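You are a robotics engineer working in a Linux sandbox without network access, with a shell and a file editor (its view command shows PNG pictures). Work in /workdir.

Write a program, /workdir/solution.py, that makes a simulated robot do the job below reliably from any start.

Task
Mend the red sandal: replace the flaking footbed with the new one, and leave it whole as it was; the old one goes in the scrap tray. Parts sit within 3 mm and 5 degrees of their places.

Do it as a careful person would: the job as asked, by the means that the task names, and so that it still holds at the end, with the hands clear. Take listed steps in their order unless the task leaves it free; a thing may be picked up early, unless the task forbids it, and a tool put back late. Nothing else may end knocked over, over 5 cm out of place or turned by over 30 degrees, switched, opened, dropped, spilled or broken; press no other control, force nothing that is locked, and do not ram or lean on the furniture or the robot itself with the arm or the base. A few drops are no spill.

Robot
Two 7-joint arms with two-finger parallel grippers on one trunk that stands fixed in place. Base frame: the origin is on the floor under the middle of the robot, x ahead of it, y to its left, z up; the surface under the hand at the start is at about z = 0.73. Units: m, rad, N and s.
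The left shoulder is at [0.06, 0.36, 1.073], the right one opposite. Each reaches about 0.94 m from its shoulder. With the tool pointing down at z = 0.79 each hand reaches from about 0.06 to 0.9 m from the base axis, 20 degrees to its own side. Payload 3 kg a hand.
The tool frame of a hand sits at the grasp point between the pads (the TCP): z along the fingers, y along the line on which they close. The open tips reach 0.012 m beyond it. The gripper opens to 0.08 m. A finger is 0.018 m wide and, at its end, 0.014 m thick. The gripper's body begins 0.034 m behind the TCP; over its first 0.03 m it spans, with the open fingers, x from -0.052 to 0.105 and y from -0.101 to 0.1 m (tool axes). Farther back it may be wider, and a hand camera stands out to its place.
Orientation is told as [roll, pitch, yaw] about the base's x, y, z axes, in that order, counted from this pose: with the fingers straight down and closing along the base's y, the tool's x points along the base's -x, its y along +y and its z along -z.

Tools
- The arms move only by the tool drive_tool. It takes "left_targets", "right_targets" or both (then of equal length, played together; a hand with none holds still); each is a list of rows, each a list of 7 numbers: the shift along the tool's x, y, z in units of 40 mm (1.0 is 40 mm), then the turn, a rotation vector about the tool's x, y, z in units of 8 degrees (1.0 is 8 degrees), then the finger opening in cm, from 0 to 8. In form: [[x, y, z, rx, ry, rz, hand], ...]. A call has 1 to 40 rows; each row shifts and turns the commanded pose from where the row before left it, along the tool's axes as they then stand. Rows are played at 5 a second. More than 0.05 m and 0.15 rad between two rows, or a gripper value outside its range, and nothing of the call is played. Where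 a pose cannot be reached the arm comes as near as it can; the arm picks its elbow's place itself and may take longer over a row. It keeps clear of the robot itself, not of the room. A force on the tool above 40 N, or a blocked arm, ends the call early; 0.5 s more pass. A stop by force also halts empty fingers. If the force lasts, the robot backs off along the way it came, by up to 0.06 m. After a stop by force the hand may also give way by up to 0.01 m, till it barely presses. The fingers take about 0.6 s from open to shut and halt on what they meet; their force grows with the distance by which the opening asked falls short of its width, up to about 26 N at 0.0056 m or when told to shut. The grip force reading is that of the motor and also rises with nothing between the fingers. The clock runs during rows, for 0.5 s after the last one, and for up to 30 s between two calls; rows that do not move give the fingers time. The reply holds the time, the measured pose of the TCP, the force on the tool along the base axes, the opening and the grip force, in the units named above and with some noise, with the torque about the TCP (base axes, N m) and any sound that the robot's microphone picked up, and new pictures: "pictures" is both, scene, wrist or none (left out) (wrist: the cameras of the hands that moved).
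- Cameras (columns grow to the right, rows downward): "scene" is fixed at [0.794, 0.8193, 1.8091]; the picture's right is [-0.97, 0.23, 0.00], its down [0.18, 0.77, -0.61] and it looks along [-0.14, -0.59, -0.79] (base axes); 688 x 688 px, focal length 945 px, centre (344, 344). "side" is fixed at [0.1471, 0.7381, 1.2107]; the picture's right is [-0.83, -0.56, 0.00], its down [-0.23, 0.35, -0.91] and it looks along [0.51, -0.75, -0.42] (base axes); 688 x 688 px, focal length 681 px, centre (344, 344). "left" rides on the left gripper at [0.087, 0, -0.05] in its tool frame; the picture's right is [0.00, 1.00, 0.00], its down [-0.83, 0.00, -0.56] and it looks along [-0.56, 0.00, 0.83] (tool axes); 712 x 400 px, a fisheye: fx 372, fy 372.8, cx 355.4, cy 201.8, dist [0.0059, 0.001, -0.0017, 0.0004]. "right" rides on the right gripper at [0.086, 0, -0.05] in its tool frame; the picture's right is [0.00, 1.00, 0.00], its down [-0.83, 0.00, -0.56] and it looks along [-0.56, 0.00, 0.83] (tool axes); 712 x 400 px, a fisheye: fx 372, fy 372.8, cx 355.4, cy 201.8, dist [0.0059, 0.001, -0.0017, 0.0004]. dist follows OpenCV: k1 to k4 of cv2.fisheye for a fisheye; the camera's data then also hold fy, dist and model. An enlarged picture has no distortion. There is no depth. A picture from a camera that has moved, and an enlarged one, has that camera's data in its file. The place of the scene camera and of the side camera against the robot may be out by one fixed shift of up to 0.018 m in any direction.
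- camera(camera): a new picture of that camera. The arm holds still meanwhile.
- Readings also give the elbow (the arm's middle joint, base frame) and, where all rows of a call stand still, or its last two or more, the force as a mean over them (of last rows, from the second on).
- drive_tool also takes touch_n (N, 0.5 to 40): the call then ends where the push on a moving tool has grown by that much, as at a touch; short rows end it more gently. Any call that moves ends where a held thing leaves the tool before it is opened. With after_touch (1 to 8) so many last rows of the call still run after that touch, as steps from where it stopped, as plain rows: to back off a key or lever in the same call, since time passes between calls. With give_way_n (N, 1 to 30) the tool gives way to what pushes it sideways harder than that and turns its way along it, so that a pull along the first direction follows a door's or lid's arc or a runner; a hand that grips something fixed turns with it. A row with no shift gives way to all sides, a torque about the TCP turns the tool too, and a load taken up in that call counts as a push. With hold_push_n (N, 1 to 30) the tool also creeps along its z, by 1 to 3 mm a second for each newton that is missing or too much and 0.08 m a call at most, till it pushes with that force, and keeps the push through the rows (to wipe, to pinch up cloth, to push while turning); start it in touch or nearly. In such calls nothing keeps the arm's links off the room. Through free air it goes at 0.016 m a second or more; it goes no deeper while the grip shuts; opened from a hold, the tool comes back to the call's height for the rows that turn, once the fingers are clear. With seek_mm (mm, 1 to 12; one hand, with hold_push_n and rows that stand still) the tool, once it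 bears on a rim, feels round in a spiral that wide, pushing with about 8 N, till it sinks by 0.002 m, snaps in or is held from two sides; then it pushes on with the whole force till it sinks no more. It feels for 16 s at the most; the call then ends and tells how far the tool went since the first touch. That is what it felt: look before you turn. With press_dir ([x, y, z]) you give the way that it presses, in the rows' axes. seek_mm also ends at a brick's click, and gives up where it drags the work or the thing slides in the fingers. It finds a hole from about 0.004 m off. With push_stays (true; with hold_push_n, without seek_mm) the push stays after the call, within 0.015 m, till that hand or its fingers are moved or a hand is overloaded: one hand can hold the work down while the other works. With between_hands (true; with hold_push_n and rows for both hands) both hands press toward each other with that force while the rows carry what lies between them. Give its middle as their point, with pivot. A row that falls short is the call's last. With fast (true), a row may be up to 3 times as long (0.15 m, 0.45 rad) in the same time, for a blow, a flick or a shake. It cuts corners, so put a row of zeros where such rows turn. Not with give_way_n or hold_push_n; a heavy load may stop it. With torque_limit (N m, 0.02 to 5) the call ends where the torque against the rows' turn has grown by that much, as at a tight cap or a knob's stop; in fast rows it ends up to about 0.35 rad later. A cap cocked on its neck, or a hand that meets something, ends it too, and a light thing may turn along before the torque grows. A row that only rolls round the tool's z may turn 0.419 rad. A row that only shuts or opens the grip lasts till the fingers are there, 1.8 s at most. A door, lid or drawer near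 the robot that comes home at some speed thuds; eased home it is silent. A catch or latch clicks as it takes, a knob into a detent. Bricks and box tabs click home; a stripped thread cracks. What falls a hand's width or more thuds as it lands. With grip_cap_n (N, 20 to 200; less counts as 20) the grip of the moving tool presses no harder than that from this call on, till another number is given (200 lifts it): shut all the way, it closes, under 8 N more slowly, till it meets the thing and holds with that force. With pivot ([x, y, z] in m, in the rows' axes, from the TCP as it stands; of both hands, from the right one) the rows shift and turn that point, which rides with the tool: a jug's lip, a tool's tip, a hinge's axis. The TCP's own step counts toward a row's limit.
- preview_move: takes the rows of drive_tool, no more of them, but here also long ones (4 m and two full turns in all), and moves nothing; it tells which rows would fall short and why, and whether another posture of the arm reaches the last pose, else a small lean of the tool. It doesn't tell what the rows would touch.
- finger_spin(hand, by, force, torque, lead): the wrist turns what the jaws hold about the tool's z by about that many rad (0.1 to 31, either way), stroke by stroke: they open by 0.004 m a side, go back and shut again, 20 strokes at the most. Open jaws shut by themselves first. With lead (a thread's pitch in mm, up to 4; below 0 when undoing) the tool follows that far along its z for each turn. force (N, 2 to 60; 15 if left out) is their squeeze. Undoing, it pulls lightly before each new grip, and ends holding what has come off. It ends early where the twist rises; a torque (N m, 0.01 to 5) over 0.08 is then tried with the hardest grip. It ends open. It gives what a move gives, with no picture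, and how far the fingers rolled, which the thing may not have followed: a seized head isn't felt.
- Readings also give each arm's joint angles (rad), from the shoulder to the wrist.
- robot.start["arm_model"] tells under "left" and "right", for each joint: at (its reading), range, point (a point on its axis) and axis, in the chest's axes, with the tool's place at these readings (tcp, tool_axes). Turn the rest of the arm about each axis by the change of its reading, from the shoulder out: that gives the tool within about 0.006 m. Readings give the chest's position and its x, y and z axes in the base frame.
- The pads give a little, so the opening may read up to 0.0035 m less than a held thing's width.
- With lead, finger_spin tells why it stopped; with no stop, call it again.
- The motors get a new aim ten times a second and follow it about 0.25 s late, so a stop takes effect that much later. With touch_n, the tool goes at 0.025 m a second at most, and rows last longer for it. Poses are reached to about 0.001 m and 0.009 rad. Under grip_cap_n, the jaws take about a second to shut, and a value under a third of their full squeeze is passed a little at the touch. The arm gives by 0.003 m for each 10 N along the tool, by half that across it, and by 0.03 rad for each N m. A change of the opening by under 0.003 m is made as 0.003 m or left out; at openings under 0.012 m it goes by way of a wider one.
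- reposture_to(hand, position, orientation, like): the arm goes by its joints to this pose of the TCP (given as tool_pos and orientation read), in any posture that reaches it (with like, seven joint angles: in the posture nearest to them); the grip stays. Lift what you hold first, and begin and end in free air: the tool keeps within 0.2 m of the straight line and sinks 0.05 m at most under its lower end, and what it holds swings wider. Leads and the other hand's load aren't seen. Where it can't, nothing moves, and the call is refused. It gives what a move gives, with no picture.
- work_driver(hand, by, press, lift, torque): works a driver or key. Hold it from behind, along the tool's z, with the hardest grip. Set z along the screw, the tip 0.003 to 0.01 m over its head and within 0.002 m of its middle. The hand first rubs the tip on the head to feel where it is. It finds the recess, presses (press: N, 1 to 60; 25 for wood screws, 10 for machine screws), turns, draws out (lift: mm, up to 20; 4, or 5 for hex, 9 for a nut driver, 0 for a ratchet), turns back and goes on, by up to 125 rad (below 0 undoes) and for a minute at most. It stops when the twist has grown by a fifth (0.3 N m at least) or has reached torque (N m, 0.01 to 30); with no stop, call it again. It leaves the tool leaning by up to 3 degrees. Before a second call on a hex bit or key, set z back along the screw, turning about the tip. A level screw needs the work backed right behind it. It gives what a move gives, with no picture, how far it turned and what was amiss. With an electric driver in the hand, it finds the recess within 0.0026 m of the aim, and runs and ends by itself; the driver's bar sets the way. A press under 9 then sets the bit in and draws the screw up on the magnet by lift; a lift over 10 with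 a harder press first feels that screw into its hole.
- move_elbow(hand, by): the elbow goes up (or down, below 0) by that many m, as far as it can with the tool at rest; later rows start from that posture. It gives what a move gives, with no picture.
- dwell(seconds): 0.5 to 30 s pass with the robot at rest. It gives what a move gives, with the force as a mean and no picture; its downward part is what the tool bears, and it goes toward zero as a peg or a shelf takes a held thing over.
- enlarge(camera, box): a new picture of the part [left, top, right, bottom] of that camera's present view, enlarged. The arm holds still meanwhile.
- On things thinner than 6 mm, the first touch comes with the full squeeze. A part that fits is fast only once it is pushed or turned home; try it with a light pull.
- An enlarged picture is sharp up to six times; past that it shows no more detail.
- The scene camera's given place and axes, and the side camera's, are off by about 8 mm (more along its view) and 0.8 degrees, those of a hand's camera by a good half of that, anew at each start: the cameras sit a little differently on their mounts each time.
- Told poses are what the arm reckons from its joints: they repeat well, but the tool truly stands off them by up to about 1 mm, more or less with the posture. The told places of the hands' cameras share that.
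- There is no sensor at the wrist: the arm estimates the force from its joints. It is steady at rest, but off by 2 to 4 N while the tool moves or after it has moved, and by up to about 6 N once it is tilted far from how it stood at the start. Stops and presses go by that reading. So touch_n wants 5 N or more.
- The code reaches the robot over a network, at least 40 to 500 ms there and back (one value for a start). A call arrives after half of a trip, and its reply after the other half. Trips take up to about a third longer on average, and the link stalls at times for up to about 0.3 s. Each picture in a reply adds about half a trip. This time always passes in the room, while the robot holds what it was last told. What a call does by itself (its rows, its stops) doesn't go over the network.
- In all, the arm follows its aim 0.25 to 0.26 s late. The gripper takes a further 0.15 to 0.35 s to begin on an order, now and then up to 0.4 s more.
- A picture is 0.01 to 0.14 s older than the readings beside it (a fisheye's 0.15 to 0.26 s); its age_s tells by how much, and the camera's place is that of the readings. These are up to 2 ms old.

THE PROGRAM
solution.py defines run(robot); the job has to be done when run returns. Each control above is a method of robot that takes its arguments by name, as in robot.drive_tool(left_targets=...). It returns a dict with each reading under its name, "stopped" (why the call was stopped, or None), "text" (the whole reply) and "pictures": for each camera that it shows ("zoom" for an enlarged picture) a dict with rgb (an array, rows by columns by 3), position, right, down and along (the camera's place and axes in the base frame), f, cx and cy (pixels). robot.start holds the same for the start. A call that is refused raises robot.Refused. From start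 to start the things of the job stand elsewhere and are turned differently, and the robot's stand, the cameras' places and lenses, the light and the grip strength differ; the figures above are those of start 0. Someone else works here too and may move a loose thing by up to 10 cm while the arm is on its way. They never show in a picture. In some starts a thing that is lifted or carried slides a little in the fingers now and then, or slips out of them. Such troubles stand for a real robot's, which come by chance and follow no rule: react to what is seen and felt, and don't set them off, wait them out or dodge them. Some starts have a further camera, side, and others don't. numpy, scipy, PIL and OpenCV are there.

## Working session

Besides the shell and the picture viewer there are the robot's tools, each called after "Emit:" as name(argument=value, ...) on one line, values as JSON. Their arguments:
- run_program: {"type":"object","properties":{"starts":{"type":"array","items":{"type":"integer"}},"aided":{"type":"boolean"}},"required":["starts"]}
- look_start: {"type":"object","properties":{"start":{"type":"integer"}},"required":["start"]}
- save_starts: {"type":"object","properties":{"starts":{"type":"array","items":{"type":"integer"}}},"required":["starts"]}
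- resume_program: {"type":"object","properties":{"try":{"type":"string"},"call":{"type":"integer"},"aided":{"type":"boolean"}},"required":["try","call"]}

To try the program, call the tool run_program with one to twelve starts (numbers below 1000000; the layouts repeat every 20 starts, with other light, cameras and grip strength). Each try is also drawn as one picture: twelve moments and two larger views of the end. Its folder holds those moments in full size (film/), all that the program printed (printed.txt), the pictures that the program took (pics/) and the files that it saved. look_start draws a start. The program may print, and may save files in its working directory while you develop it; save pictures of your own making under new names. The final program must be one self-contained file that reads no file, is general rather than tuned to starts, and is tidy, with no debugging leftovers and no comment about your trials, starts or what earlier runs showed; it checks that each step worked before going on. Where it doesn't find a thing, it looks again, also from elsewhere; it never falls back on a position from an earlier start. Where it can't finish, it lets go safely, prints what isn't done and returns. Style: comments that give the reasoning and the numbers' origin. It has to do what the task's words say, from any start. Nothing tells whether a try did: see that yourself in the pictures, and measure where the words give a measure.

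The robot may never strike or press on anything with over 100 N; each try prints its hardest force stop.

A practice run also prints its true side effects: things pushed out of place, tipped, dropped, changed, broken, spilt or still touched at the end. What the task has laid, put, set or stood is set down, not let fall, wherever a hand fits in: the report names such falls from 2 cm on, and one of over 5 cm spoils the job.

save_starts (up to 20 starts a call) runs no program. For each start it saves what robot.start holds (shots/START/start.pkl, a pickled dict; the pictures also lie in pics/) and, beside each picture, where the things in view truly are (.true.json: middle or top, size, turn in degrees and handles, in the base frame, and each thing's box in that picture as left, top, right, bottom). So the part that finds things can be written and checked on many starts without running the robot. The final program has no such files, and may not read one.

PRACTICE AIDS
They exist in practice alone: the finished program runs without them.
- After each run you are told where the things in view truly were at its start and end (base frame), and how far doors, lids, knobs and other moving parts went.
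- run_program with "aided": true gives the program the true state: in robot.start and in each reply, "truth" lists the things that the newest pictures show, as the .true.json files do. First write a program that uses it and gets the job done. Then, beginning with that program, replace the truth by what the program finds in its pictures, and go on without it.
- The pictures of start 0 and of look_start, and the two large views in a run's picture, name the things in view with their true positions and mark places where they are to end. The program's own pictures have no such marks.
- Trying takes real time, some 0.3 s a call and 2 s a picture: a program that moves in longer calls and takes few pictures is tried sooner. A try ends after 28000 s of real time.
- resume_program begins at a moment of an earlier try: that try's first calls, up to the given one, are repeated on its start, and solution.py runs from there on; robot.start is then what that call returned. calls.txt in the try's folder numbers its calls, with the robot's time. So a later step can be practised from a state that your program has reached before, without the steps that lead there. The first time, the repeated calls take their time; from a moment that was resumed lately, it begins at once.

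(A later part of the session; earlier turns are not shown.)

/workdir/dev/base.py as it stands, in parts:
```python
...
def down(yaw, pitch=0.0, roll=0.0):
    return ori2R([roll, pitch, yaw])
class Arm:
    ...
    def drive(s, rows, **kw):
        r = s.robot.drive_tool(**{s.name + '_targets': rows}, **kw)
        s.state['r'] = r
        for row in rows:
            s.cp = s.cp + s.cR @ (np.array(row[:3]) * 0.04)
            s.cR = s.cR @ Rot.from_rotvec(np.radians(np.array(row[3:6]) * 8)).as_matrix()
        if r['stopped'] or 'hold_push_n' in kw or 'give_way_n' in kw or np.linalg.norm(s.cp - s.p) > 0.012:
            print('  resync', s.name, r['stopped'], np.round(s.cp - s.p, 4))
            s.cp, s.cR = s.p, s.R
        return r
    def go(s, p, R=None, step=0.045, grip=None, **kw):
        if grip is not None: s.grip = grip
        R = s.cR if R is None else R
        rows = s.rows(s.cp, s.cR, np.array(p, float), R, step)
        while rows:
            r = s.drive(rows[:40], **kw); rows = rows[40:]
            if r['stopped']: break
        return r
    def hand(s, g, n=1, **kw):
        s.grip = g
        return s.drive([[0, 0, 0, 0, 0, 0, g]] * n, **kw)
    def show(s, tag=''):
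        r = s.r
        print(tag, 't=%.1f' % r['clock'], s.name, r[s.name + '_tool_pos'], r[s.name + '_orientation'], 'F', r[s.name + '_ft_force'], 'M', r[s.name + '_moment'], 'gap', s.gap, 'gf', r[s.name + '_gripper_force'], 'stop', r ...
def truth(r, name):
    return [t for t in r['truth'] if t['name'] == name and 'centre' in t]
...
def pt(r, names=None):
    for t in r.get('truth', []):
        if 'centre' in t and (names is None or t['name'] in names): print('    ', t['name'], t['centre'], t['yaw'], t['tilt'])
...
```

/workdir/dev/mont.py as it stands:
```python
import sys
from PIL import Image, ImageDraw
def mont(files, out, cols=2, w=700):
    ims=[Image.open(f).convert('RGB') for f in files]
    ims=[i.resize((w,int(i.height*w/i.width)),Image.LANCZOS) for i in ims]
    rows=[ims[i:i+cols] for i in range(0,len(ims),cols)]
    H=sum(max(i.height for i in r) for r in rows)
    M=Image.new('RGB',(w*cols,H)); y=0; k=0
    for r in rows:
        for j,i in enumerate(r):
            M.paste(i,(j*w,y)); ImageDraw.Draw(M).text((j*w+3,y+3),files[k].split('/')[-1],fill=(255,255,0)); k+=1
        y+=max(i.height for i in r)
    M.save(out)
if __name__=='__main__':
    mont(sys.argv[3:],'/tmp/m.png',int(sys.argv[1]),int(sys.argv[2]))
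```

View /tmp/m.png

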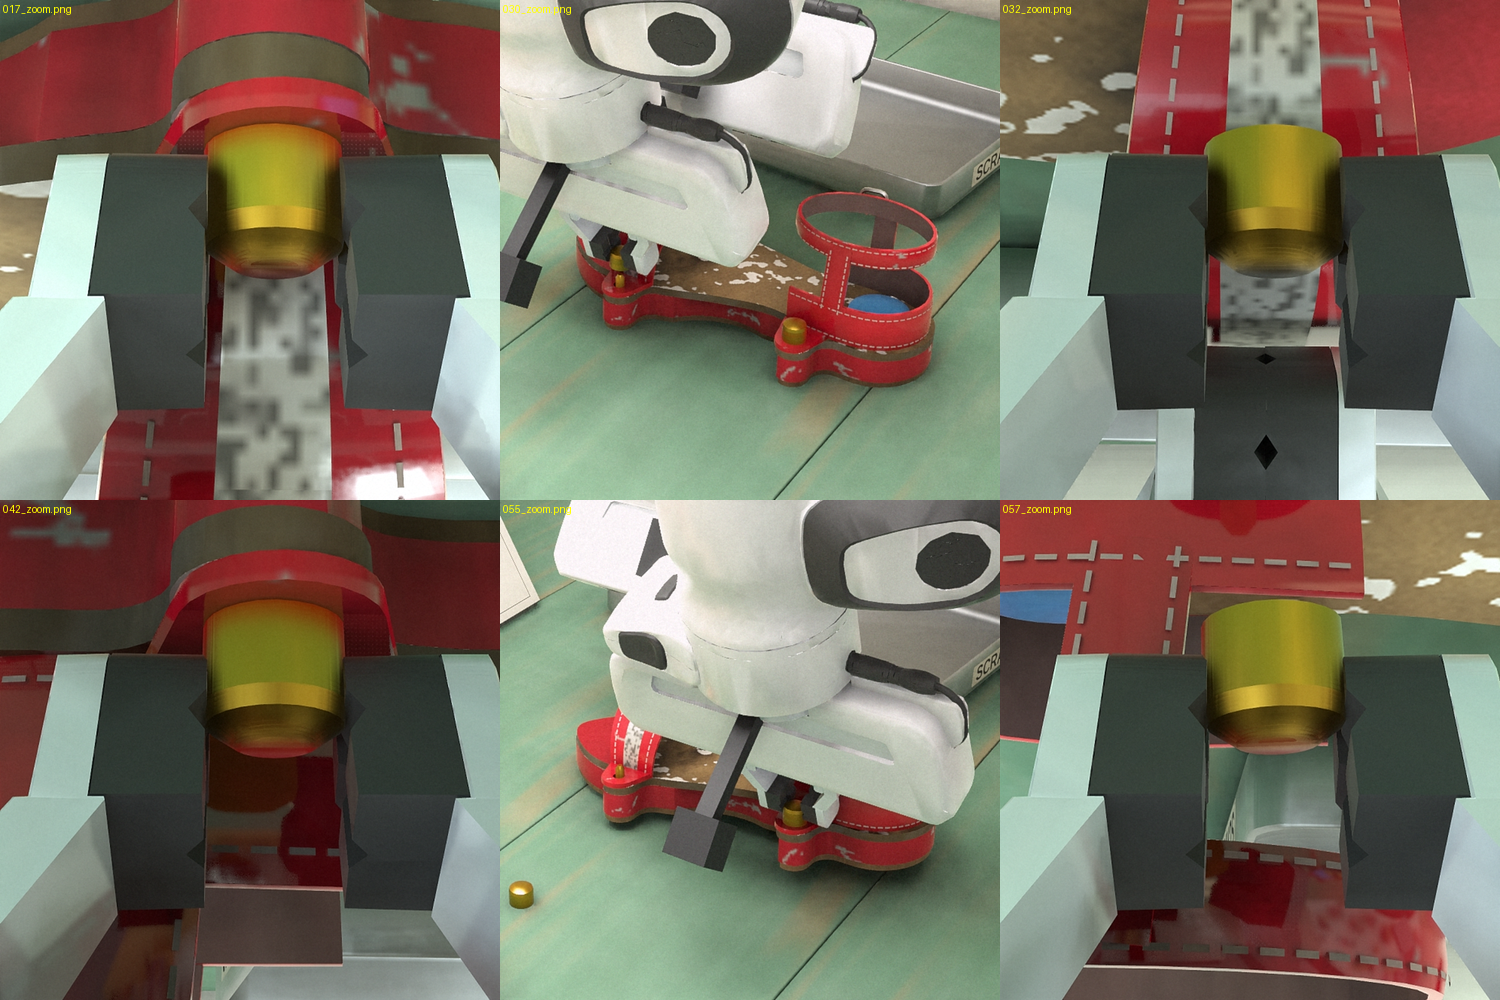

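```bash
cd /workdir && cat >> dev/base.py <<'EOF'
CAM_P = np.array([0.0865, 0, -0.05])
CAM_A = np.array([-0.5617, 0, 0.8274])
def view_pose(target, yaw, dist, elev):
    """tool pose whose camera looks at target from dist, heading yaw, elev deg below level"""
    pitch = np.radians(elev) - np.arctan2(0.8274, 0.5617)
    R = down(yaw, pitch)
    cam = np.array(target) - dist * (R @ CAM_A)
    return cam - R @ CAM_P, R
def snap(robot, A, half=None, tag=''):
    if half is None:
        r = robot.camera(camera=A.name); c = r['pictures'][A.name]
    else:
        r = robot.enlarge(camera=A.name, box=[int(355 - half), int(202 - half), int(355 + half), int(202 + half)]); c = r['pictures']['zoom']
    keep(A, c, tag)
def keep(A, c, tag):
    n = len([f for f in os.listdir('.') if f.startswith('v_')])
    pickle.dump(dict(c=c, p=A.p, R=A.R, arm=A.name, gap=A.gap, tag=tag), open('v_%03d_%s.pkl' % (n, tag), 'wb'))
def extra(r):
    return [l[:60] for l in r['text'].split('\n') if not l.startswith(('left', 'right', 'chest', 'clock'))] + [l for l in r['text'].split('\n') if 'mean' in l]
EOF
sed -i "s/'stop', r\['stopped'\], {k: v for k, v in r.items() if 'sound' in k})/extra(r))/; s/print('  resync', s.name, r\['stopped'\], /print('  resync', s.name, /" dev/base.py
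cat > dev/e5.py <<'EOF'
def run(robot):
    st = {'r': robot.start}
    L, Rr = Arm(robot, 'left', st), Arm(robot, 'right', st)
    T = robot.start
    ts = truth(T, 'toe strap')[0]
    psi = np.radians(ts['yaw'])
    p = np.array(ts['centre'])
    nf = np.array(truth(T, 'new footbed')[0]['centre'])
    for yaw, dist, elev, half in [(0, 0.26, 90, 190), (-0.8, 0.26, 60, 190), (-1.57, 0.26, 50, 190), (-1.57, 0.26, 90, 190), (-2.4, 0.26, 75, 190), (-3.14, 0.26, 85, 190), (-1.57, 0.18, 80, None), (0, 0.2, 56, None), (0.8, 0.26, 60, 190),(1.4, 0.26, 70, 190)]:
        L.go(*view_pose(nf, yaw, dist, elev)); L.show()
        snap(robot, L, half, 'nf')
    L.go([0.5, 0.35, 0.95], down(0))
    L.go([0.5, 0.35, 0.95], down(-np.pi / 2))
    Rr.go([p[0], p[1], 0.86], down(psi + np.pi / 2), grip=5.5)
    Rr.go([p[0], p[1], 0.795], touch_n=8); Rr.show()
    Rr.hand(0.0); Rr.show()
    W = np.array([0.50, 0.07, 0.0])
    r = Rr.go([W[0] + 0.0545, W[1], 0.795], down(np.pi / 2 + 0.02), step=0.01)
    Rr.hand(5.5)
    r = Rr.go([W[0] + 0.0545, W[1], 0.86], pictures='scene'); pt(r, ['red sandal sole', 'brass cap'])
    caps = [np.array(t['centre']) for t in truth(r, 'brass cap')]
    W = np.array(truth(r, 'red sandal sole')[0]['centre']) * [1, 1, 0]
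    Rr.go([0.5, -0.25, 0.95], down(np.pi / 2))
    for dx, yaw, dist, elev, half in [(0, -1.57, 0.27, 90, 190), (-0.075, -1.57, 0.22, 90, 130), (0.055, -1.57, 0.22, 90, 130), (0, -1.57, 0.27, 40, 190), (0, 0, 0.27, 50, 190)]:
        L.go(*view_pose(W + [dx, 0, 0.76], yaw, dist, elev)); L.show()
        snap(robot, L, half, 'whole')
    L.go([0.5, 0.25, 0.9], down(-np.pi / 2))
    tilt = np.radians(15)
    for P, H, sg in [(L, Rr, 1), (Rr, L, -1)]:
        H.go([W[0] + 0.0545, W[1] - sg * 0.1, 0.86], down(sg * np.pi / 2, -np.radians(30)), grip=0.0)
        H.go([W[0] + 0.0545, W[1] - 0.0, 0.82]); H.show()
        r = H.go([W[0] + 0.0545, W[1] - 0.0, 0.80], touch_n=6); H.show()
        r = H.go(H.cp - [0, 0, 0.006], step=0.002); H.show('hold')
        for c in [c for c in caps if (c[1] - W[1]) * sg > 0]:
            RL = down(-sg * np.pi / 2, -tilt)
            z = RL[:, 2]
            tip = np.array([c[0], c[1], 0.7610])
            tcp = tip - 0.012 * z
            P.go(tcp - 0.06 * z + [0, sg * 0.01, 0], RL, grip=2.6); P.show(); H.show('   ')
            P.go(tcp - 0.02 * z)
            r = P.go(tcp, touch_n=8); P.show()
            P.hand(0.0); P.show()
            for i in range(5):
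                r = P.go(P.cp + [0, 0, 0.002]); P.show(i); H.show('   ')
            P.go(P.cp + [0, 0, 0.01])
            q = tcp + [0.02, sg * 0.08, -0.027]
            P.go(q + [0, 0, 0.05]); P.go(q + [0, 0, 0.004])
            r = P.go(q - [0, 0, 0.004], touch_n=5); P.show()
            P.hand(2.6)
            r = P.go(P.cp + [0, 0, 0.09], pictures='scene'); pt(r, ['red sandal sole', 'brass cap'])
        H.go(H.cp + [0, 0, 0.03])
        P.go([0.5, W[1] + sg * 0.22, 0.9], down(-sg * np.pi / 2))
        H.go([0.5, W[1] - sg * 0.22, 0.9], down(sg * np.pi / 2))
EOF
cat dev/base.py dev/e5.py > solution.py
```

```text
(no output)
```

Emit:
run_program(starts=[0], aided=true)

```text
start 0: the program ran to its end; ended at 167 s after 114 calls; force stops 1, the hardest at 40 N; side effects: none; picture: runs/006_start0/film.png
truly, at the start (base frame, m): red sandal sole middle [0.611, 0.072, 0.747], turned -92.0 degrees; new footbed middle [0.622, 0.34, 0.748], turned 0.0 degrees; heel pad middle [0.613, 0.162, 0.757], turned -92.0 degrees; toe strap middle [0.609, 0.017, 0.775], turned -92.0 degrees; ankle strap middle [0.613, 0.15, 0.786], turned -92.0 degrees; brass cap middle [0.551, 0.019, 0.763], turned -92.0 degrees; brass cap middle [0.667, 0.015, 0.763], turned -92.0 degrees; brass cap middle [0.563, 0.133, 0.763], turned -92.0 degrees; brass cap middle [0.661, 0.13, 0.763], turned -92.0 degrees; flaking footbed middle [0.611, 0.072, 0.751], turned -92.0 degrees; scrap tray top [0.584, -0.197, 0.734], turned -95.0 degrees; scrap tray middle [0.584, -0.197, 0.745], turned -95.0 degrees
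truly, at the end (base frame, m): red sandal sole middle [0.499, 0.071, 0.747], turned 1.0 degrees; new footbed middle [0.622, 0.34, 0.748], turned 0.0 degrees; heel pad middle [0.409, 0.071, 0.757], turned -2.0 degrees; toe strap middle [0.553, 0.072, 0.775], turned 1.0 degrees; ankle strap middle [0.421, 0.071, 0.786], turned 0.0 degrees; brass cap middle [0.575, -0.065, 0.736], turned 1.0 degrees; brass cap middle [0.574, 0.209, 0.736], turned 1.0 degrees; brass cap middle [0.46, -0.059, 0.736], turned 0.0 degrees; brass cap middle [0.46, 0.2, 0.736], turned 1.0 degrees; flaking footbed middle [0.499, 0.071, 0.751], turned 0.0 degrees; scrap tray top [0.584, -0.197, 0.734], turned -95.0 degrees; scrap tray middle [0.584, -0.197, 0.745], turned -95.0 degrees; leaflet middle [0.879, 0.112, 0.863], turned -88.0 degrees
.4401, 0.0186, 0.7721] [0.003, -0.262, 1.569] F [0.0, -2.6, 3.1] M [0.3, 0.13, -0.05] gap 0.0259 gf 0.1 ['stops so far: 1, the hardest at 40 N']
 t=149.3 right [0.4401, 0.0187, 0.7723] [0.003, -0.262, 1.569] F [-0.4, -3.2, 2.9] M [0.36, 0.12, -0.06] gap 0.013 gf 26.1 ['stops so far: 1, the hardest at 40 N', 'left_mean force: [0.4, 0.36, -0.27]', 'right_mean force: [-0.15, -2.76, 2.87]']
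0 t=150.3 right [0.4399, 0.0188, 0.774] [0.003, -0.26, 1.569] F [-0.6, -2.4, -0.3] M [0.25, 0.05, -0.08] gap 0.013 gf 25.8 ['stops so far: 1, the hardest at 40 N']
    t=150.3 left [0.5536, 0.0707, 0.8106] [0.002, -0.517, -1.571] F [0.5, 0.0, 0.5] M [-0.03, 0.04, 0.11] gap 0.0 gf 0.0 ['stops so far: 1, the hardest at 40 N']
1 t=151.3 right [0.4403, 0.0188, 0.7763] [0.003, -0.262, 1.569] F [1.1, -1.9, -2.6] M [0.32, 0.2, -0.03] gap 0.013 gf 25.4 ['stops so far: 1, the hardest at 40 N']
    t=151.3 left [0.5537, 0.0706, 0.8111] [0.002, -0.517, -1.571] F [0.7, 0.4, 3.1] M [0.01, 0.05, 0.1] gap 0.0 gf 0.0 ['stops so far: 1, the hardest at 40 N']
2 t=152.4 right [0.4403, 0.0189, 0.7779] [0.005, -0.26, 1.569] F [1.0, -2.4, -3.5] M [0.29, 0.12, -0.01] gap 0.013 gf 26.1 ['stops so far: 1, the hardest at 40 N']
    t=152.4 left [0.5539, 0.0709, 0.8116] [0.002, -0.517, -1.571] F [0.6, 0.5, 3.9] M [0.04, 0.0, 0.06] gap 0.0 gf 0.0 ['stops so far: 1, the hardest at 40 N']
3 t=153.4 right [0.4403, 0.0189, 0.7796] [0.005, -0.26, 1.569] F [1.1, -2.1, -4.5] M [0.26, 0.13, -0.06] gap 0.013 gf 26.0 ['stops so far: 1, the hardest at 40 N']
    t=153.4 left [0.5541, 0.0712, 0.8121] [0.002, -0.515, -1.571] F [0.4, 1.2, 5.2] M [0.03, 0.04, 0.06] gap 0.0 gf 0.1 ['stops so far: 1, the hardest at 40 N']
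4 t=154.4 right [0.4402, 0.0191, 0.7809] [0.005, -0.26, 1.569] F [1.3, -2.2, -5.1] M [0.28, 0.14, -0.05] gap 0.013 gf 26.2 ['stops so far: 1, the hardest at 40 N']
    t=154.4 left [0.5543, 0.0714, 0.8125] [0.002, -0.515, -1.571] F [0.2, 1.4, 6.4] M [0.05, 0.03, 0.08] gap 0.0 gf 0.1 ['stops so far: 1, the hardest at 40 N']
  resync right [-0.0006  0.0005 -0.0034]
 t=159.2 right [0.4606, -0.0616, 0.745] [0.003, -0.262, 1.569] F [0.3, -1.3, 2.8] M [0.08, 0.04, 0.01] gap 0.013 gf 25.7 ['stops so far: 1, the hardest at 40 N', 'stopped in row 1 (right hand): the force on the tool changed']
     red sandal sole [0.499, 0.071, 0.747] 1.0 0
     brass cap [0.575, -0.065, 0.736] 1.0 0
     brass cap [0.574, 0.209, 0.736] 1.0 0
     brass cap [0.46, -0.059, 0.736] 0.0 0
     brass cap [0.46, 0.2, 0.736] 1.0 0
```

```bash
cd /workdir; sed -e "s/'stops so far[^N]*N',\?//; s/'left_mean force[^]]*\]',\?//;  s/'right_mean force[^]]*\]',\?//; s/ M \[[^]]*\]//" runs/006_start0/printed.txt | cut -c1-200 | sed -n '1,10p;23,44p;58,82p';  ls runs/006_start0/; python3 dev/mont.py 3 500 $(ls runs/006_start0/pics/*zoom*.png | tail -6)
```

```text
 t=2.1 left [0.6657, 0.3404, 0.9179] [-0.003, 0.597, -0.004] F [-0.2, -0.2, -0.5] gap 0.0799 gf 0.1 []
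 t=4.9 left [0.5888, 0.3745, 0.9169] [0.002, 0.07, -0.801] F [1.2, -0.6, 0.3] gap 0.0799 gf 0.0 []
 t=7.4 left [0.622, 0.416, 0.9067] [-0.002, -0.101, -1.574] F [-0.2, -0.8, -0.3] gap 0.0799 gf 0.1 []
 t=9.7 left [0.6223, 0.2986, 0.9185] [0.002, 0.599, -1.566] F [-0.7, 1.3, -0.2] gap 0.0799 gf 0.1 []
 t=12.4 left [0.6233, 0.3411, 0.9237] [0.0, 0.339, -2.401] F [-0.5, -0.9, 0.9] gap 0.0799 gf 0.1 []
 t=15.0 left [0.593, 0.3397, 0.9219] [0.0, 0.508, -3.14] F [0.8, -0.6, 1.0] gap 0.0799 gf 0.0 []
 t=18.7 left [0.6213, 0.3129, 0.8448] [-0.002, 0.422, -1.567] F [-0.1, -0.1, 0.2] gap 0.0799 gf 0.2 []
 t=22.4 left [0.5961, 0.3406, 0.8635] [0.002, 0.005, 0.001] F [0.6, -0.1, -0.5] gap 0.0799 gf 0.1 []
 t=24.9 left [0.5885, 0.3061, 0.9172] [0.004, 0.074, 0.808] F [-0.1, -0.8, -0.7] gap 0.0799 gf 0.0 []
 t=27.2 left [0.6184, 0.3235, 0.9227] [0.004, 0.251, 1.405] F [-1.4, -0.9, 0.6] gap 0.0799 gf 0.1 []
 t=72.4 right [0.5546, 0.0714, 0.8195] [0.003, -0.523, 1.573] F [0.6, -2.2, 0.0] gap 0.0 gf 17.7 []
  resync right [-0.0002 -0.0008 -0.0103]
 t=74.0 right [0.5547, 0.0718, 0.8103] [0.002, -0.524, 1.574] F [1.8, -1.3, 1.9] gap 0.0 gf 17.9 ['stopped in row 1 (right hand): the force on the tool changed']
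hold t=75.7 right [0.5547, 0.0718, 0.8101] [-0.002, -0.525, 1.576] F [-1.8, -2.6, 13.9] gap 0.0 gf 17.4 []
 t=77.1 left [0.5538, 0.1582, 0.8308] [0.0, -0.26, -1.569] F [0.8, -0.8, 0.6] gap 0.0254 gf 0.0 []
    t=77.1 right [0.5548, 0.0718, 0.8101] [-0.002, -0.525, 1.576] F [-1.6, -2.2, 14.0] gap 0.0 gf 17.2 []
 t=80.3 left [0.554, 0.1328, 0.7736] [0.003, -0.262, -1.568] F [1.0, -0.2, 1.5] gap 0.0254 gf 0.1 []
 t=81.7 left [0.5537, 0.1328, 0.7738] [0.004, -0.262, -1.569] F [0.3, -0.4, 0.6] gap 0.013 gf 26.2 ['heard: pop',  ]
0 t=82.7 left [0.5543, 0.1325, 0.775] [0.004, -0.262, -1.569] F [0.1, -0.3, 0.6] gap 0.013 gf 26.6 []
    t=82.7 right [0.5548, 0.0721, 0.8101] [-0.002, -0.525, 1.576] F [-0.8, -2.7, 13.8] gap 0.0 gf 17.1 []
1 t=83.8 left [0.5539, 0.1323, 0.7769] [0.004, -0.262, -1.569] F [1.1, -0.1, -0.9] gap 0.013 gf 26.3 []
    t=83.8 right [0.5548, 0.0721, 0.8101] [-0.002, -0.525, 1.578] F [-1.3, -2.7, 14.5] gap 0.0 gf 17.2 []
2 t=84.8 left [0.5536, 0.132, 0.7791] [0.004, -0.262, -1.569] F [0.6, -0.8, -1.1] gap 0.013 gf 25.9 []
    t=84.8 right [0.5548, 0.0721, 0.8101] [-0.002, -0.525, 1.578] F [-0.7, -2.6, 13.5] gap 0.0 gf 17.7 []
3 t=85.8 left [0.5538, 0.1332, 0.7813] [0.004, -0.262, -1.569] F [0.3, -1.2, -0.8] gap 0.013 gf 26.2 []
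    t=85.8 right [0.5548, 0.0721, 0.8101] [-0.002, -0.525, 1.576] F [-0.9, -2.7, 13.9] gap 0.0 gf 17.0 []
4 t=86.8 left [0.5534, 0.1328, 0.7831] [0.005, -0.262, -1.569] F [0.6, -0.2, -1.2] gap 0.013 gf 26.6 []
    t=86.8 right [0.5549, 0.0722, 0.8101] [-0.002, -0.525, 1.576] F [-1.2, -2.8, 14.3] gap 0.0 gf 16.8 []
  resync left [ 0.0005 -0.0007 -0.0048]
 t=91.7 left [0.5735, 0.2128, 0.7464] [-0.002, -0.262, -1.56] F [-0.4, 0.2, 1.1] gap 0.013 gf 26.3 ['stopped in row 1 (left hand): the force on the tool changed ']
     red sandal sole [0.5, 0.071, 0.747] 0.0 0
     brass cap [0.555, 0.013, 0.763] 0.0 0
3 t=104.1 left [0.4393, 0.1235, 0.7787] [0.0, -0.262, -1.574] F [1.6, -0.3, -5.5] gap 0.013 gf 25.8 []
    t=104.1 right [0.5558, 0.0714, 0.8123] [-0.005, -0.527, 1.578] F [0.6, -1.5, 5.1] gap 0.0 gf 17.9 []
4 t=105.1 left [0.4395, 0.1233, 0.7804] [0.0, -0.262, -1.574] F [1.3, -0.5, -5.3] gap 0.0132 gf 25.8 []
    t=105.1 right [0.556, 0.0712, 0.8124] [-0.005, -0.525, 1.578] F [0.5, -2.2, 6.2] gap 0.0 gf 17.3 []
  resync left [ 0.0005 -0.0008 -0.0028]
 t=109.9 left [0.4595, 0.2039, 0.7444] [0.002, -0.264, -1.575] F [0.0, -1.6, 0.1] gap 0.013 gf 26.0 ['stopped in row 1 (left hand): the force on the tool changed ']
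     red sandal sole [0.499, 0.072, 0.747] 1.0 0
     brass cap [0.554, 0.014, 0.763] 1.0 0
     brass cap [0.574, 0.209, 0.736] 1.0 0
     brass cap [0.439, 0.022, 0.763] 1.0 0
     brass cap [0.46, 0.2, 0.736] 1.0 0
 t=121.2 left [0.554, 0.0702, 0.82] [0.0, -0.516, -1.569] F [-0.4, 0.1, -0.1] gap 0.0 gf 19.9 []
  resync left [ 0.0006  0.0003 -0.0102]
 t=122.8 left [0.5539, 0.0707, 0.8102] [0.002, -0.516, -1.569] F [1.4, -0.6, 0.6] gap 0.0 gf 20.6 ['stopped in row 1 (left hand): the force on the tool changed ']
hold t=124.4 left [0.5539, 0.0706, 0.8098] [0.003, -0.517, -1.572] F [-2.3, 0.1, 15.3] gap 0.0 gf 20.3 []
 t=126.1 right [0.5547, -0.0164, 0.8366] [-0.001, -0.262, 1.574] F [-0.7, -3.7, -0.7] gap 0.0259 gf 0.1 []
    t=126.1 left [0.554, 0.0706, 0.8098] [0.005, -0.517, -1.572] F [-2.5, -0.5, 15.9] gap 0.0 gf 20.7 []
  resync right [ 0.0011  0.0025 -0.0076]
 t=129.3 right [0.5542, 0.0097, 0.7724] [0.005, -0.26, 1.573] F [-0.1, -0.8, 2.4] gap 0.0259 gf 0.1 []
 t=130.8 right [0.5542, 0.0096, 0.7725] [0.005, -0.26, 1.573] F [-0.4, -0.7, 2.3] gap 0.013 gf 25.9 [  ]
0 t=131.8 right [0.5542, 0.0098, 0.773] [0.005, -0.259, 1.573] F [0.4, -0.3, -1.8] gap 0.013 gf 26.1 []
    t=131.8 left [0.5534, 0.0706, 0.8106] [0.002, -0.517, -1.571] F [0.3, 0.1, 1.7] gap 0.0 gf 0.1 []
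1 t=132.8 right [0.5545, 0.0098, 0.775] [0.005, -0.259, 1.573] F [0.6, -1.1, -5.8] gap 0.013 gf 26.6 []
    t=132.8 left [0.5537, 0.0708, 0.8116] [0.002, -0.515, -1.571] F [-0.1, 1.4, 4.1] gap 0.0 gf 0.1 []
2 t=134.0 right [0.5548, 0.0097, 0.7787] [0.003, -0.262, 1.573] F [0.8, -1.1, 0.3] gap 0.013 gf 25.6 ['heard: pop', ]
calls.txt
film
film.png
pics
printed.txt
solution.py
v_000_nf.pkl
v_001_nf.pkl
v_002_nf.pkl
v_003_nf.pkl
v_004_nf.pkl
v_005_nf.pkl
v_006_nf.pkl
v_007_nf.pkl
v_008_nf.pkl
v_009_nf.pkl
v_010_whole.pkl
v_011_whole.pkl
v_012_whole.pkl
v_013_whole.pkl
v_014_whole.pkl
```

View /tmp/m.png

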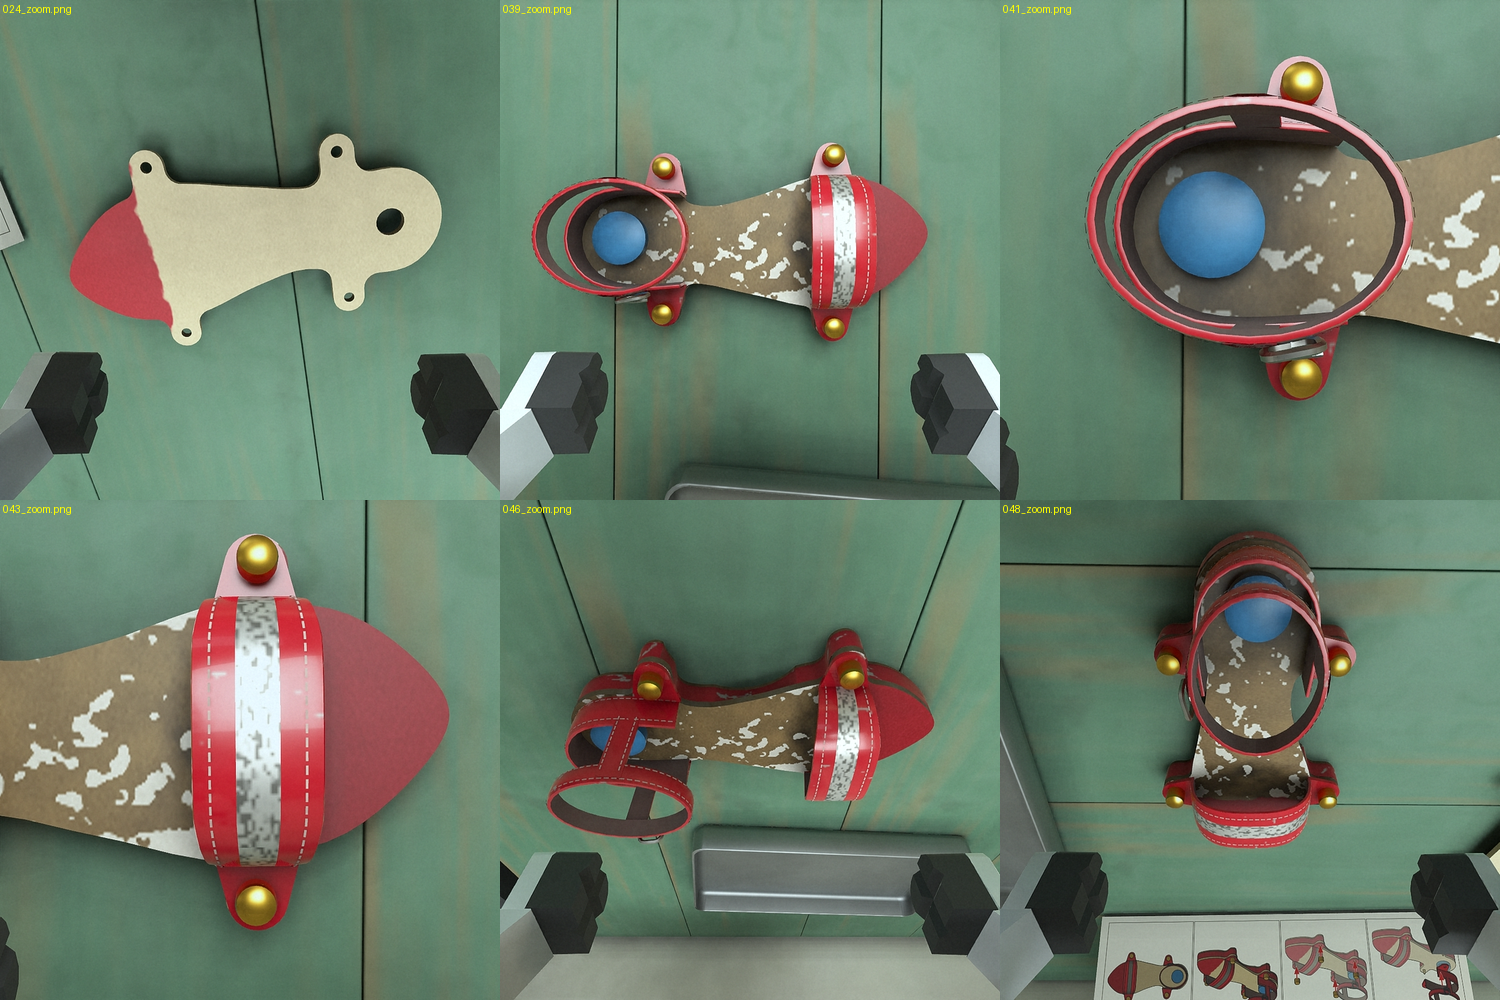

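```bash
cd /workdir; sed -e "s/'left_mean force[^]]*\]',\?//;  s/'right_mean force[^]]*\]',\?//; s/ M \[[^]]*\]//" runs/006_start0/printed.txt | cut -c1-220 | sed -n '48,56p;73,78p'; sed -n 66,100p runs/006_start0/calls.txt | tr '\n' ';'
```

```text
 t=95.9 left [0.4397, 0.1492, 0.8298] [0.005, -0.262, -1.573] F [0.7, -0.8, 0.2] gap 0.0259 gf 0.1 []
    t=95.9 right [0.5548, 0.072, 0.8103] [-0.004, -0.527, 1.578] F [1.2, -1.7, 1.1] gap 0.0 gf 17.7 []
 t=98.6 left [0.4391, 0.1238, 0.7718] [0.002, -0.263, -1.574] F [0.4, 0.4, 1.0] gap 0.0259 gf 0.1 []
 t=100.0 left [0.4393, 0.1239, 0.7718] [0.002, -0.263, -1.574] F [0.1, 0.6, 0.3] gap 0.013 gf 25.5 [ ]
0 t=101.0 left [0.4392, 0.1239, 0.773] [0.0, -0.262, -1.574] F [0.1, -0.7, -2.3] gap 0.013 gf 25.6 []
    t=101.0 right [0.5548, 0.0721, 0.8107] [-0.004, -0.527, 1.578] F [-0.3, -1.0, 2.0] gap 0.0 gf 17.6 []
1 t=102.0 left [0.4395, 0.1236, 0.7748] [0.0, -0.262, -1.574] F [0.3, -0.4, -3.8] gap 0.013 gf 26.2 []
    t=102.0 right [0.5552, 0.0717, 0.8111] [-0.004, -0.527, 1.578] F [0.0, -0.9, 3.3] gap 0.0 gf 17.2 []
2 t=103.1 left [0.4394, 0.1234, 0.7768] [0.0, -0.262, -1.574] F [1.1, -1.3, -5.0] gap 0.013 gf 26.3 []
 t=126.1 right [0.5547, -0.0164, 0.8366] [-0.001, -0.262, 1.574] F [-0.7, -3.7, -0.7] gap 0.0259 gf 0.1 []
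    t=126.1 left [0.554, 0.0706, 0.8098] [0.005, -0.517, -1.572] F [-2.5, -0.5, 15.9] gap 0.0 gf 20.7 []
  resync right [ 0.0011  0.0025 -0.0076]
 t=129.3 right [0.5542, 0.0097, 0.7724] [0.005, -0.26, 1.573] F [-0.1, -0.8, 2.4] gap 0.0259 gf 0.1 ['stops so far: 1, the hardest at 40 N']
 t=130.8 right [0.5542, 0.0096, 0.7725] [0.005, -0.26, 1.573] F [-0.4, -0.7, 2.3] gap 0.013 gf 25.9 ['stops so far: 1, the hardest at 40 N',  ]
0 t=131.8 right [0.5542, 0.0098, 0.773] [0.005, -0.259, 1.573] F [0.4, -0.3, -1.8] gap 0.013 gf 26.1 ['stops so far: 1, the hardest at 40 N']
66 103.1 s drive_tool;67 104.1 s drive_tool;68 105.1 s drive_tool;69 106.1 s drive_tool;70 107.3 s drive_tool;71 108.5 s drive_tool;72 109.9 s drive_tool;73 111.3 s drive_tool;74 112.5 s drive_tool;75 113.7 s drive_tool;76 115.3 s drive_tool;77 117.3 s drive_tool;78 119.7 s drive_tool;79 121.2 s drive_tool;80 122.8 s drive_tool;81 124.4 s drive_tool;82 126.1 s drive_tool;83 127.4 s drive_tool;84 129.3 s drive_tool;85 130.8 s drive_tool;86 131.8 s drive_tool;87 132.8 s drive_tool;88 134.0 s drive_tool;89 135.0 s drive_tool;90 136.1 s drive_tool;91 137.1 s drive_tool;92 138.3 s drive_tool;93 139.5 s drive_tool;94 140.9 s drive_tool;95 142.1 s drive_tool;96 143.3 s drive_tool;97 145.1 s drive_tool;98 146.3 s drive_tool;99 147.9 s drive_tool;100 149.3 s drive_tool;
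```

View /workdir/runs/006_start0/film.png

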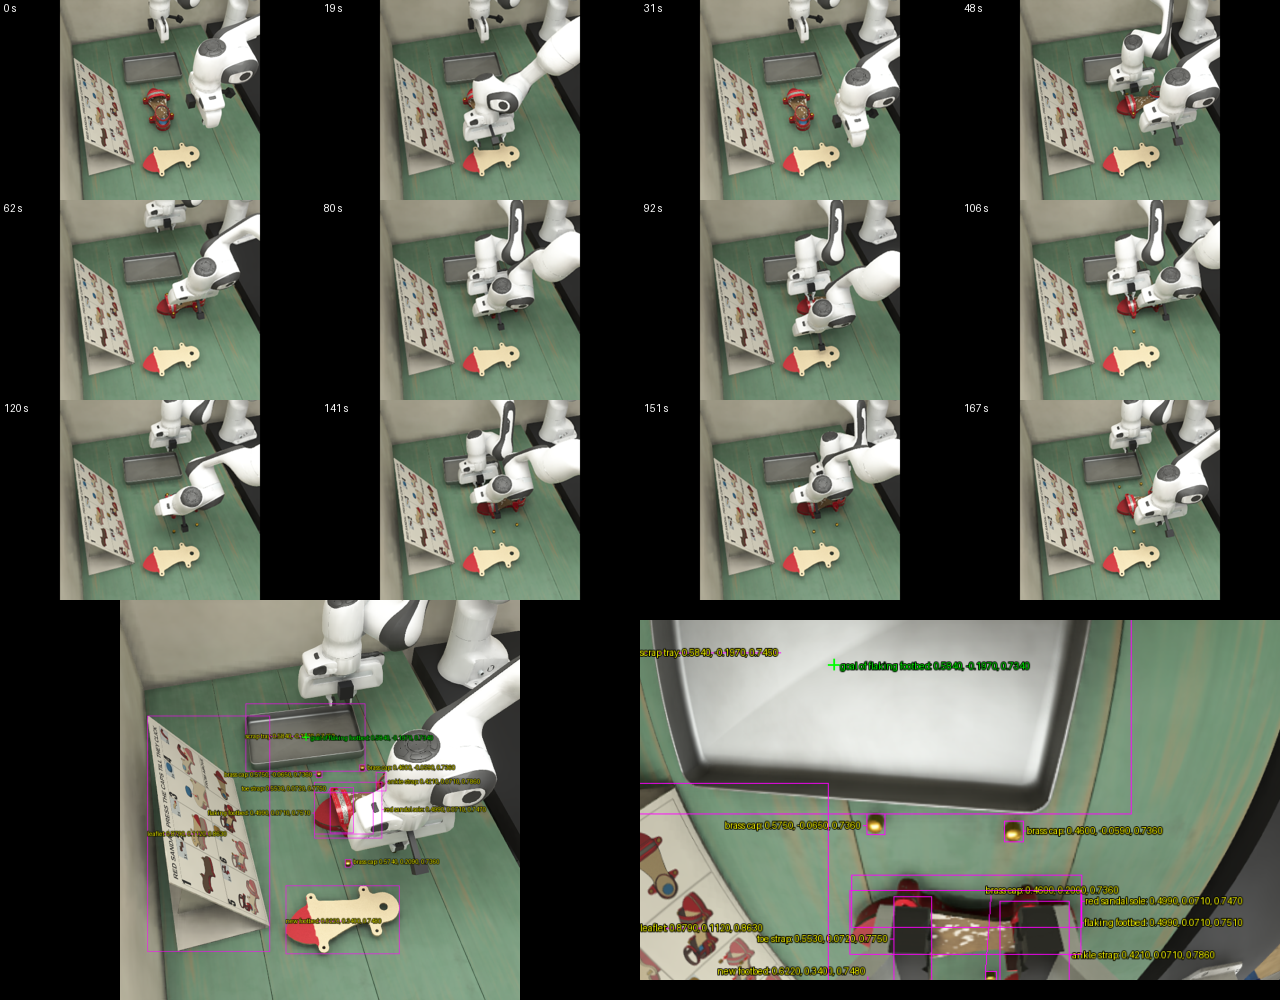

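```bash
cd /workdir && python3 - <<'EOF'
s=open('dev/base.py').read()
s+='''
def extra(r):
    return [l[:200] for l in r['text'].split('\\n') if not l.startswith(('left_', 'right_', 'chest', 'clock', 'stops so', 'left joints', 'right joints'))]
'''
open('dev/base.py','w').write(s)
EOF
cat > dev/e6.py <<'EOF'
def run(robot):
    st = {'r': robot.start}
    L, Rr = Arm(robot, 'left', st), Arm(robot, 'right', st)
    W = np.array([0.4992, 0.071, 0])
    Rr.go([0.45, -0.3, 0.95], down(0), grip=8.0)
    def views(P, tag, lst):
        for yaw, dist, elev, half in lst:
            p, R = view_pose(P, yaw, dist, elev)
            L.go(p, R); snap(robot, L, half, tag)
    def carry(src, yaw, op, dst, dz):
        R = down(yaw)
        L.go([L.cp[0], L.cp[1], 0.9]); L.go([src[0], src[1], 0.9], R, grip=op)
        L.go(src + [0, 0, 0.02]); L.go(src, touch_n=8); L.show('at')
        L.hand(0.0); L.show('grip'); snap(robot, L, None, 'grip')
        for i in range(4):
            L.go(L.cp + [0, 0, 0.003]); L.show(i)
        r = L.go(L.cp + [0, 0, 0.02], pictures='scene'); pt(r); snap(robot, L, None, 'held')
        q = np.array([dst[0], dst[1], src[2] + dz])
        L.go([q[0], q[1], L.cp[2]], step=0.03); L.go(q + [0, 0, 0.004]); L.go(q - [0, 0, 0.004], touch_n=5); L.show('set')
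        L.hand(op); L.go(L.cp + [0, 0, 0.06])
    views(W + [0.0545, 0.058, 0.76], 'post', [(-1.57, 0.16, 45, 60)])
    carry(W + [-0.082, 0, 0.819], 0, 8.0, [0.38, 0.40], -0.024)
    views([0.385, 0.40, 0.76], 'ankle', [(0, 0.23, 90, 120), (-1.57, 0.23, 35, 120), (0, 0.23, 45, 120), (-3.14, 0.23, 45, 120), (1.3, 0.23, 40, 120), (-0.8, 0.23, 55, 120)])
    carry(W + [0.0545, 0, 0.795], -np.pi / 2, 5.5, [0.56, 0.56], -0.024)
    views([0.56, 0.56, 0.745], 'toe', [(0, 0.2, 90, 140), (0, 0.2, 30, 140), (-1.57, 0.2, 45, 120), (-0.8, 0.2, 55, 130)])
    views(W + [-0.0905, 0, 0.76], 'pad', [(-1.57, 0.16, 45, 70)])
    carry(W + [-0.0905, 0, 0.768], 0, 5.0, [0.38, 0.27], -0.019)
    views([0.38, 0.27, 0.738], 'pad', [(0, 0.16, 90, 70), (0, 0.16, 30, 70)])
    views(W + [0, 0, 0.75], 'old', [(-1.57, 0.25, 90, 190), (-1.57, 0.25, 40, 190)])
    L.go([0.45, 0.25, 0.95], down(0))
    src = W + [-0.022, 0, 0.758]
    Rr.go(src + [0, 0, 0.1], down(0), grip=7.5)
    Rr.go(src + [0, 0, 0.02]); Rr.go(src, touch_n=8); Rr.show('at')
    Rr.hand(0.0); Rr.show('grip'); snap(robot, Rr, None, 'grip')
    for i in range(4):
        Rr.go(Rr.cp + [0, 0, 0.004]); Rr.show(i)
    r = Rr.go(Rr.cp + [0, 0, 0.02], pictures='scene'); pt(r); snap(robot, Rr, None, 'held')
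    Rr.go([0.584 - 0.022, -0.197, Rr.cp[2]], down(np.radians(-5)), step=0.03)
    Rr.go([0.584 - 0.022, -0.197, 0.755]); Rr.go([0.584 - 0.022, -0.197, 0.735], touch_n=5); Rr.show('set')
    Rr.hand(7.5); r = Rr.go(Rr.cp + [0, 0, 0.15], pictures='scene'); pt(r)
    views(W + [0, 0, 0.745], 'sole', [(-1.57, 0.25, 90, 190), (-1.57, 0.25, 35, 190), (0, 0.25, 45, 190), (-0.8, 0.25, 55, 190)])
    views(W + [0.0545, 0.058, 0.757], 'post', [(-1.57, 0.16, 30, 60)])
    views([0.574, 0.209, 0.736], 'cap', [(-1.57, 0.16, 30, 60), (0, 0.16, 60, 60)])
EOF
cat dev/base.py dev/e6.py > solution.py
```

```text
(no output)
```

Emit:
resume_program(try="006_start0", call=114, aided=true)

```text
start 0: the program ran to its end; ended at 312 s after 115 calls; force stops 2, the hardest at 40 N; side effects: none; picture: runs/007_start0/film.png
truly, at the start (base frame, m): red sandal sole middle [0.611, 0.072, 0.747], turned -92.0 degrees; new footbed middle [0.622, 0.34, 0.748], turned 0.0 degrees; heel pad middle [0.613, 0.162, 0.757], turned -92.0 degrees; toe strap middle [0.609, 0.017, 0.775], turned -92.0 degrees; ankle strap middle [0.613, 0.15, 0.786], turned -92.0 degrees; brass cap middle [0.551, 0.019, 0.763], turned -92.0 degrees; brass cap middle [0.667, 0.015, 0.763], turned -92.0 degrees; brass cap middle [0.563, 0.133, 0.763], turned -92.0 degrees; brass cap middle [0.661, 0.13, 0.763], turned -92.0 degrees; flaking footbed middle [0.611, 0.072, 0.751], turned -92.0 degrees; scrap tray top [0.584, -0.197, 0.734], turned -95.0 degrees; scrap tray middle [0.584, -0.197, 0.745], turned -95.0 degrees
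truly, at the end (base frame, m): red sandal sole middle [0.499, 0.074, 0.747], turned 0.0 degrees; new footbed middle [0.622, 0.34, 0.748], turned 0.0 degrees; heel pad middle [0.38, 0.269, 0.737], turned -2.0 degrees; toe strap middle [0.481, 0.263, 0.751], turned 154.0 degrees; ankle strap middle [0.386, 0.399, 0.762], turned 0.0 degrees; brass cap middle [0.575, -0.065, 0.736], turned 1.0 degrees; brass cap middle [0.574, 0.209, 0.736], turned 1.0 degrees; brass cap middle [0.46, -0.059, 0.736], turned 0.0 degrees; flaking footbed middle [0.584, -0.195, 0.736], turned -5.0 degrees; scrap tray top [0.584, -0.196, 0.734], turned -95.0 degrees; scrap tray middle [0.584, -0.196, 0.745], turned -95.0 degrees; leaflet middle [0.879, 0.112, 0.863], turned -88.0 degrees
6  0.0767]
  resync left [ 0.0646 -0.0193  0.1405]
at t=284.4 right [0.4772, 0.0705, 0.7582] [-0.002, 0.0, 0.0] F [-0.6, -3.3, 2.5] M [0.39, -0.04, 0.02] gap 0.0751 gf 0.0 []
grip t=286.3 right [0.4771, 0.0705, 0.7578] [-0.004, 0.0, -0.002] F [-1.0, -3.6, 2.2] M [0.37, -0.04, 0.0] gap 0.0608 gf 25.7 []
0 t=287.9 right [0.4769, 0.0703, 0.7617] [-0.002, 0.0, -0.002] F [-0.8, -1.8, -0.7] M [0.15, -0.02, -0.06] gap 0.0608 gf 26.2 []
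1 t=288.9 right [0.4771, 0.0705, 0.7657] [-0.002, 0.0, -0.002] F [0.1, -1.3, -1.8] M [0.05, 0.06, 0.01] gap 0.0608 gf 25.5 []
2 t=289.9 right [0.4772, 0.0703, 0.7703] [-0.002, 0.0, -0.002] F [1.1, -1.6, -3.1] M [0.15, 0.22, -0.09] gap 0.0608 gf 25.7 []
3 t=290.9 right [0.4771, 0.0706, 0.7742] [-0.004, 0.0, -0.002] F [1.3, -2.3, -3.8] M [0.18, 0.28, -0.01] gap 0.0608 gf 25.4 []
     red sandal sole [0.499, 0.074, 0.747] 0.0 0
     new footbed [0.622, 0.34, 0.748] 0.0 0
     heel pad [0.38, 0.269, 0.737] -2.0 0
     toe strap [0.481, 0.263, 0.751] 154.0 178
     ankle strap [0.386, 0.399, 0.762] 0.0 0
     brass cap [0.575, -0.065, 0.736] 1.0 0
     brass cap [0.574, 0.209, 0.736] 1.0 0
     brass cap [0.46, -0.059, 0.736] 0.0 0
     brass cap [0.46, 0.2, 0.736] 1.0 0
     flaking footbed [0.499, 0.075, 0.788] 0.0 0
     scrap tray [0.584, -0.197, 0.745] -95.0 0
     leaflet [0.879, 0.112, 0.863] -88.0 0
  resync right [-0.0003  0.0009 -0.0113]
set t=298.4 right [0.5623, -0.1979, 0.7463] [-0.002, 0.0, -0.089] F [-1.1, -1.7, 4.3] M [0.08, 0.0, -0.03] gap 0.0608 gf 25.9 ["stopped in row 1 (right hand): the force on the tool changed by as much as was asked; the commanded pose now lies on the row's line, as far along as the tool got"]
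     red sandal sole [0.499, 0.074, 0.747] 0.0 0
     new footbed [0.622, 0.34, 0.748] 0.0 0
     heel pad [0.38, 0.269, 0.737] -2.0 0
     toe strap [0.481, 0.263, 0.751] 154.0 178
     ankle strap [0.386, 0.399, 0.762] 0.0 0
     brass cap [0.575, -0.065, 0.736] 1.0 0
     brass cap [0.574, 0.209, 0.736] 1.0 0
     brass cap [0.46, -0.059, 0.736] 0.0 0
     brass cap [0.46, 0.2, 0.736] 1.0 0
     flaking footbed [0.584, -0.195, 0.736] -5.0 0
     scrap tray [0.584, -0.196, 0.745] -95.0 0
     leaflet [0.879, 0.112, 0.863] -88.0 0
  resync left [ 0.1138 -0.2417  0.0956]
  resync left [ 0.1137 -0.0919  0.0629]
  resync left [ 0.0298 -0.1969  0.0787]
  resync left [ 0.0718 -0.1563  0.0891]
  resync left [ 0.1646 -0.0994  0.018 ]
  resync left [ 0.1849 -0.0194 -0.003 ]
  resync left [ 0.1875 -0.0583  0.0067]
```

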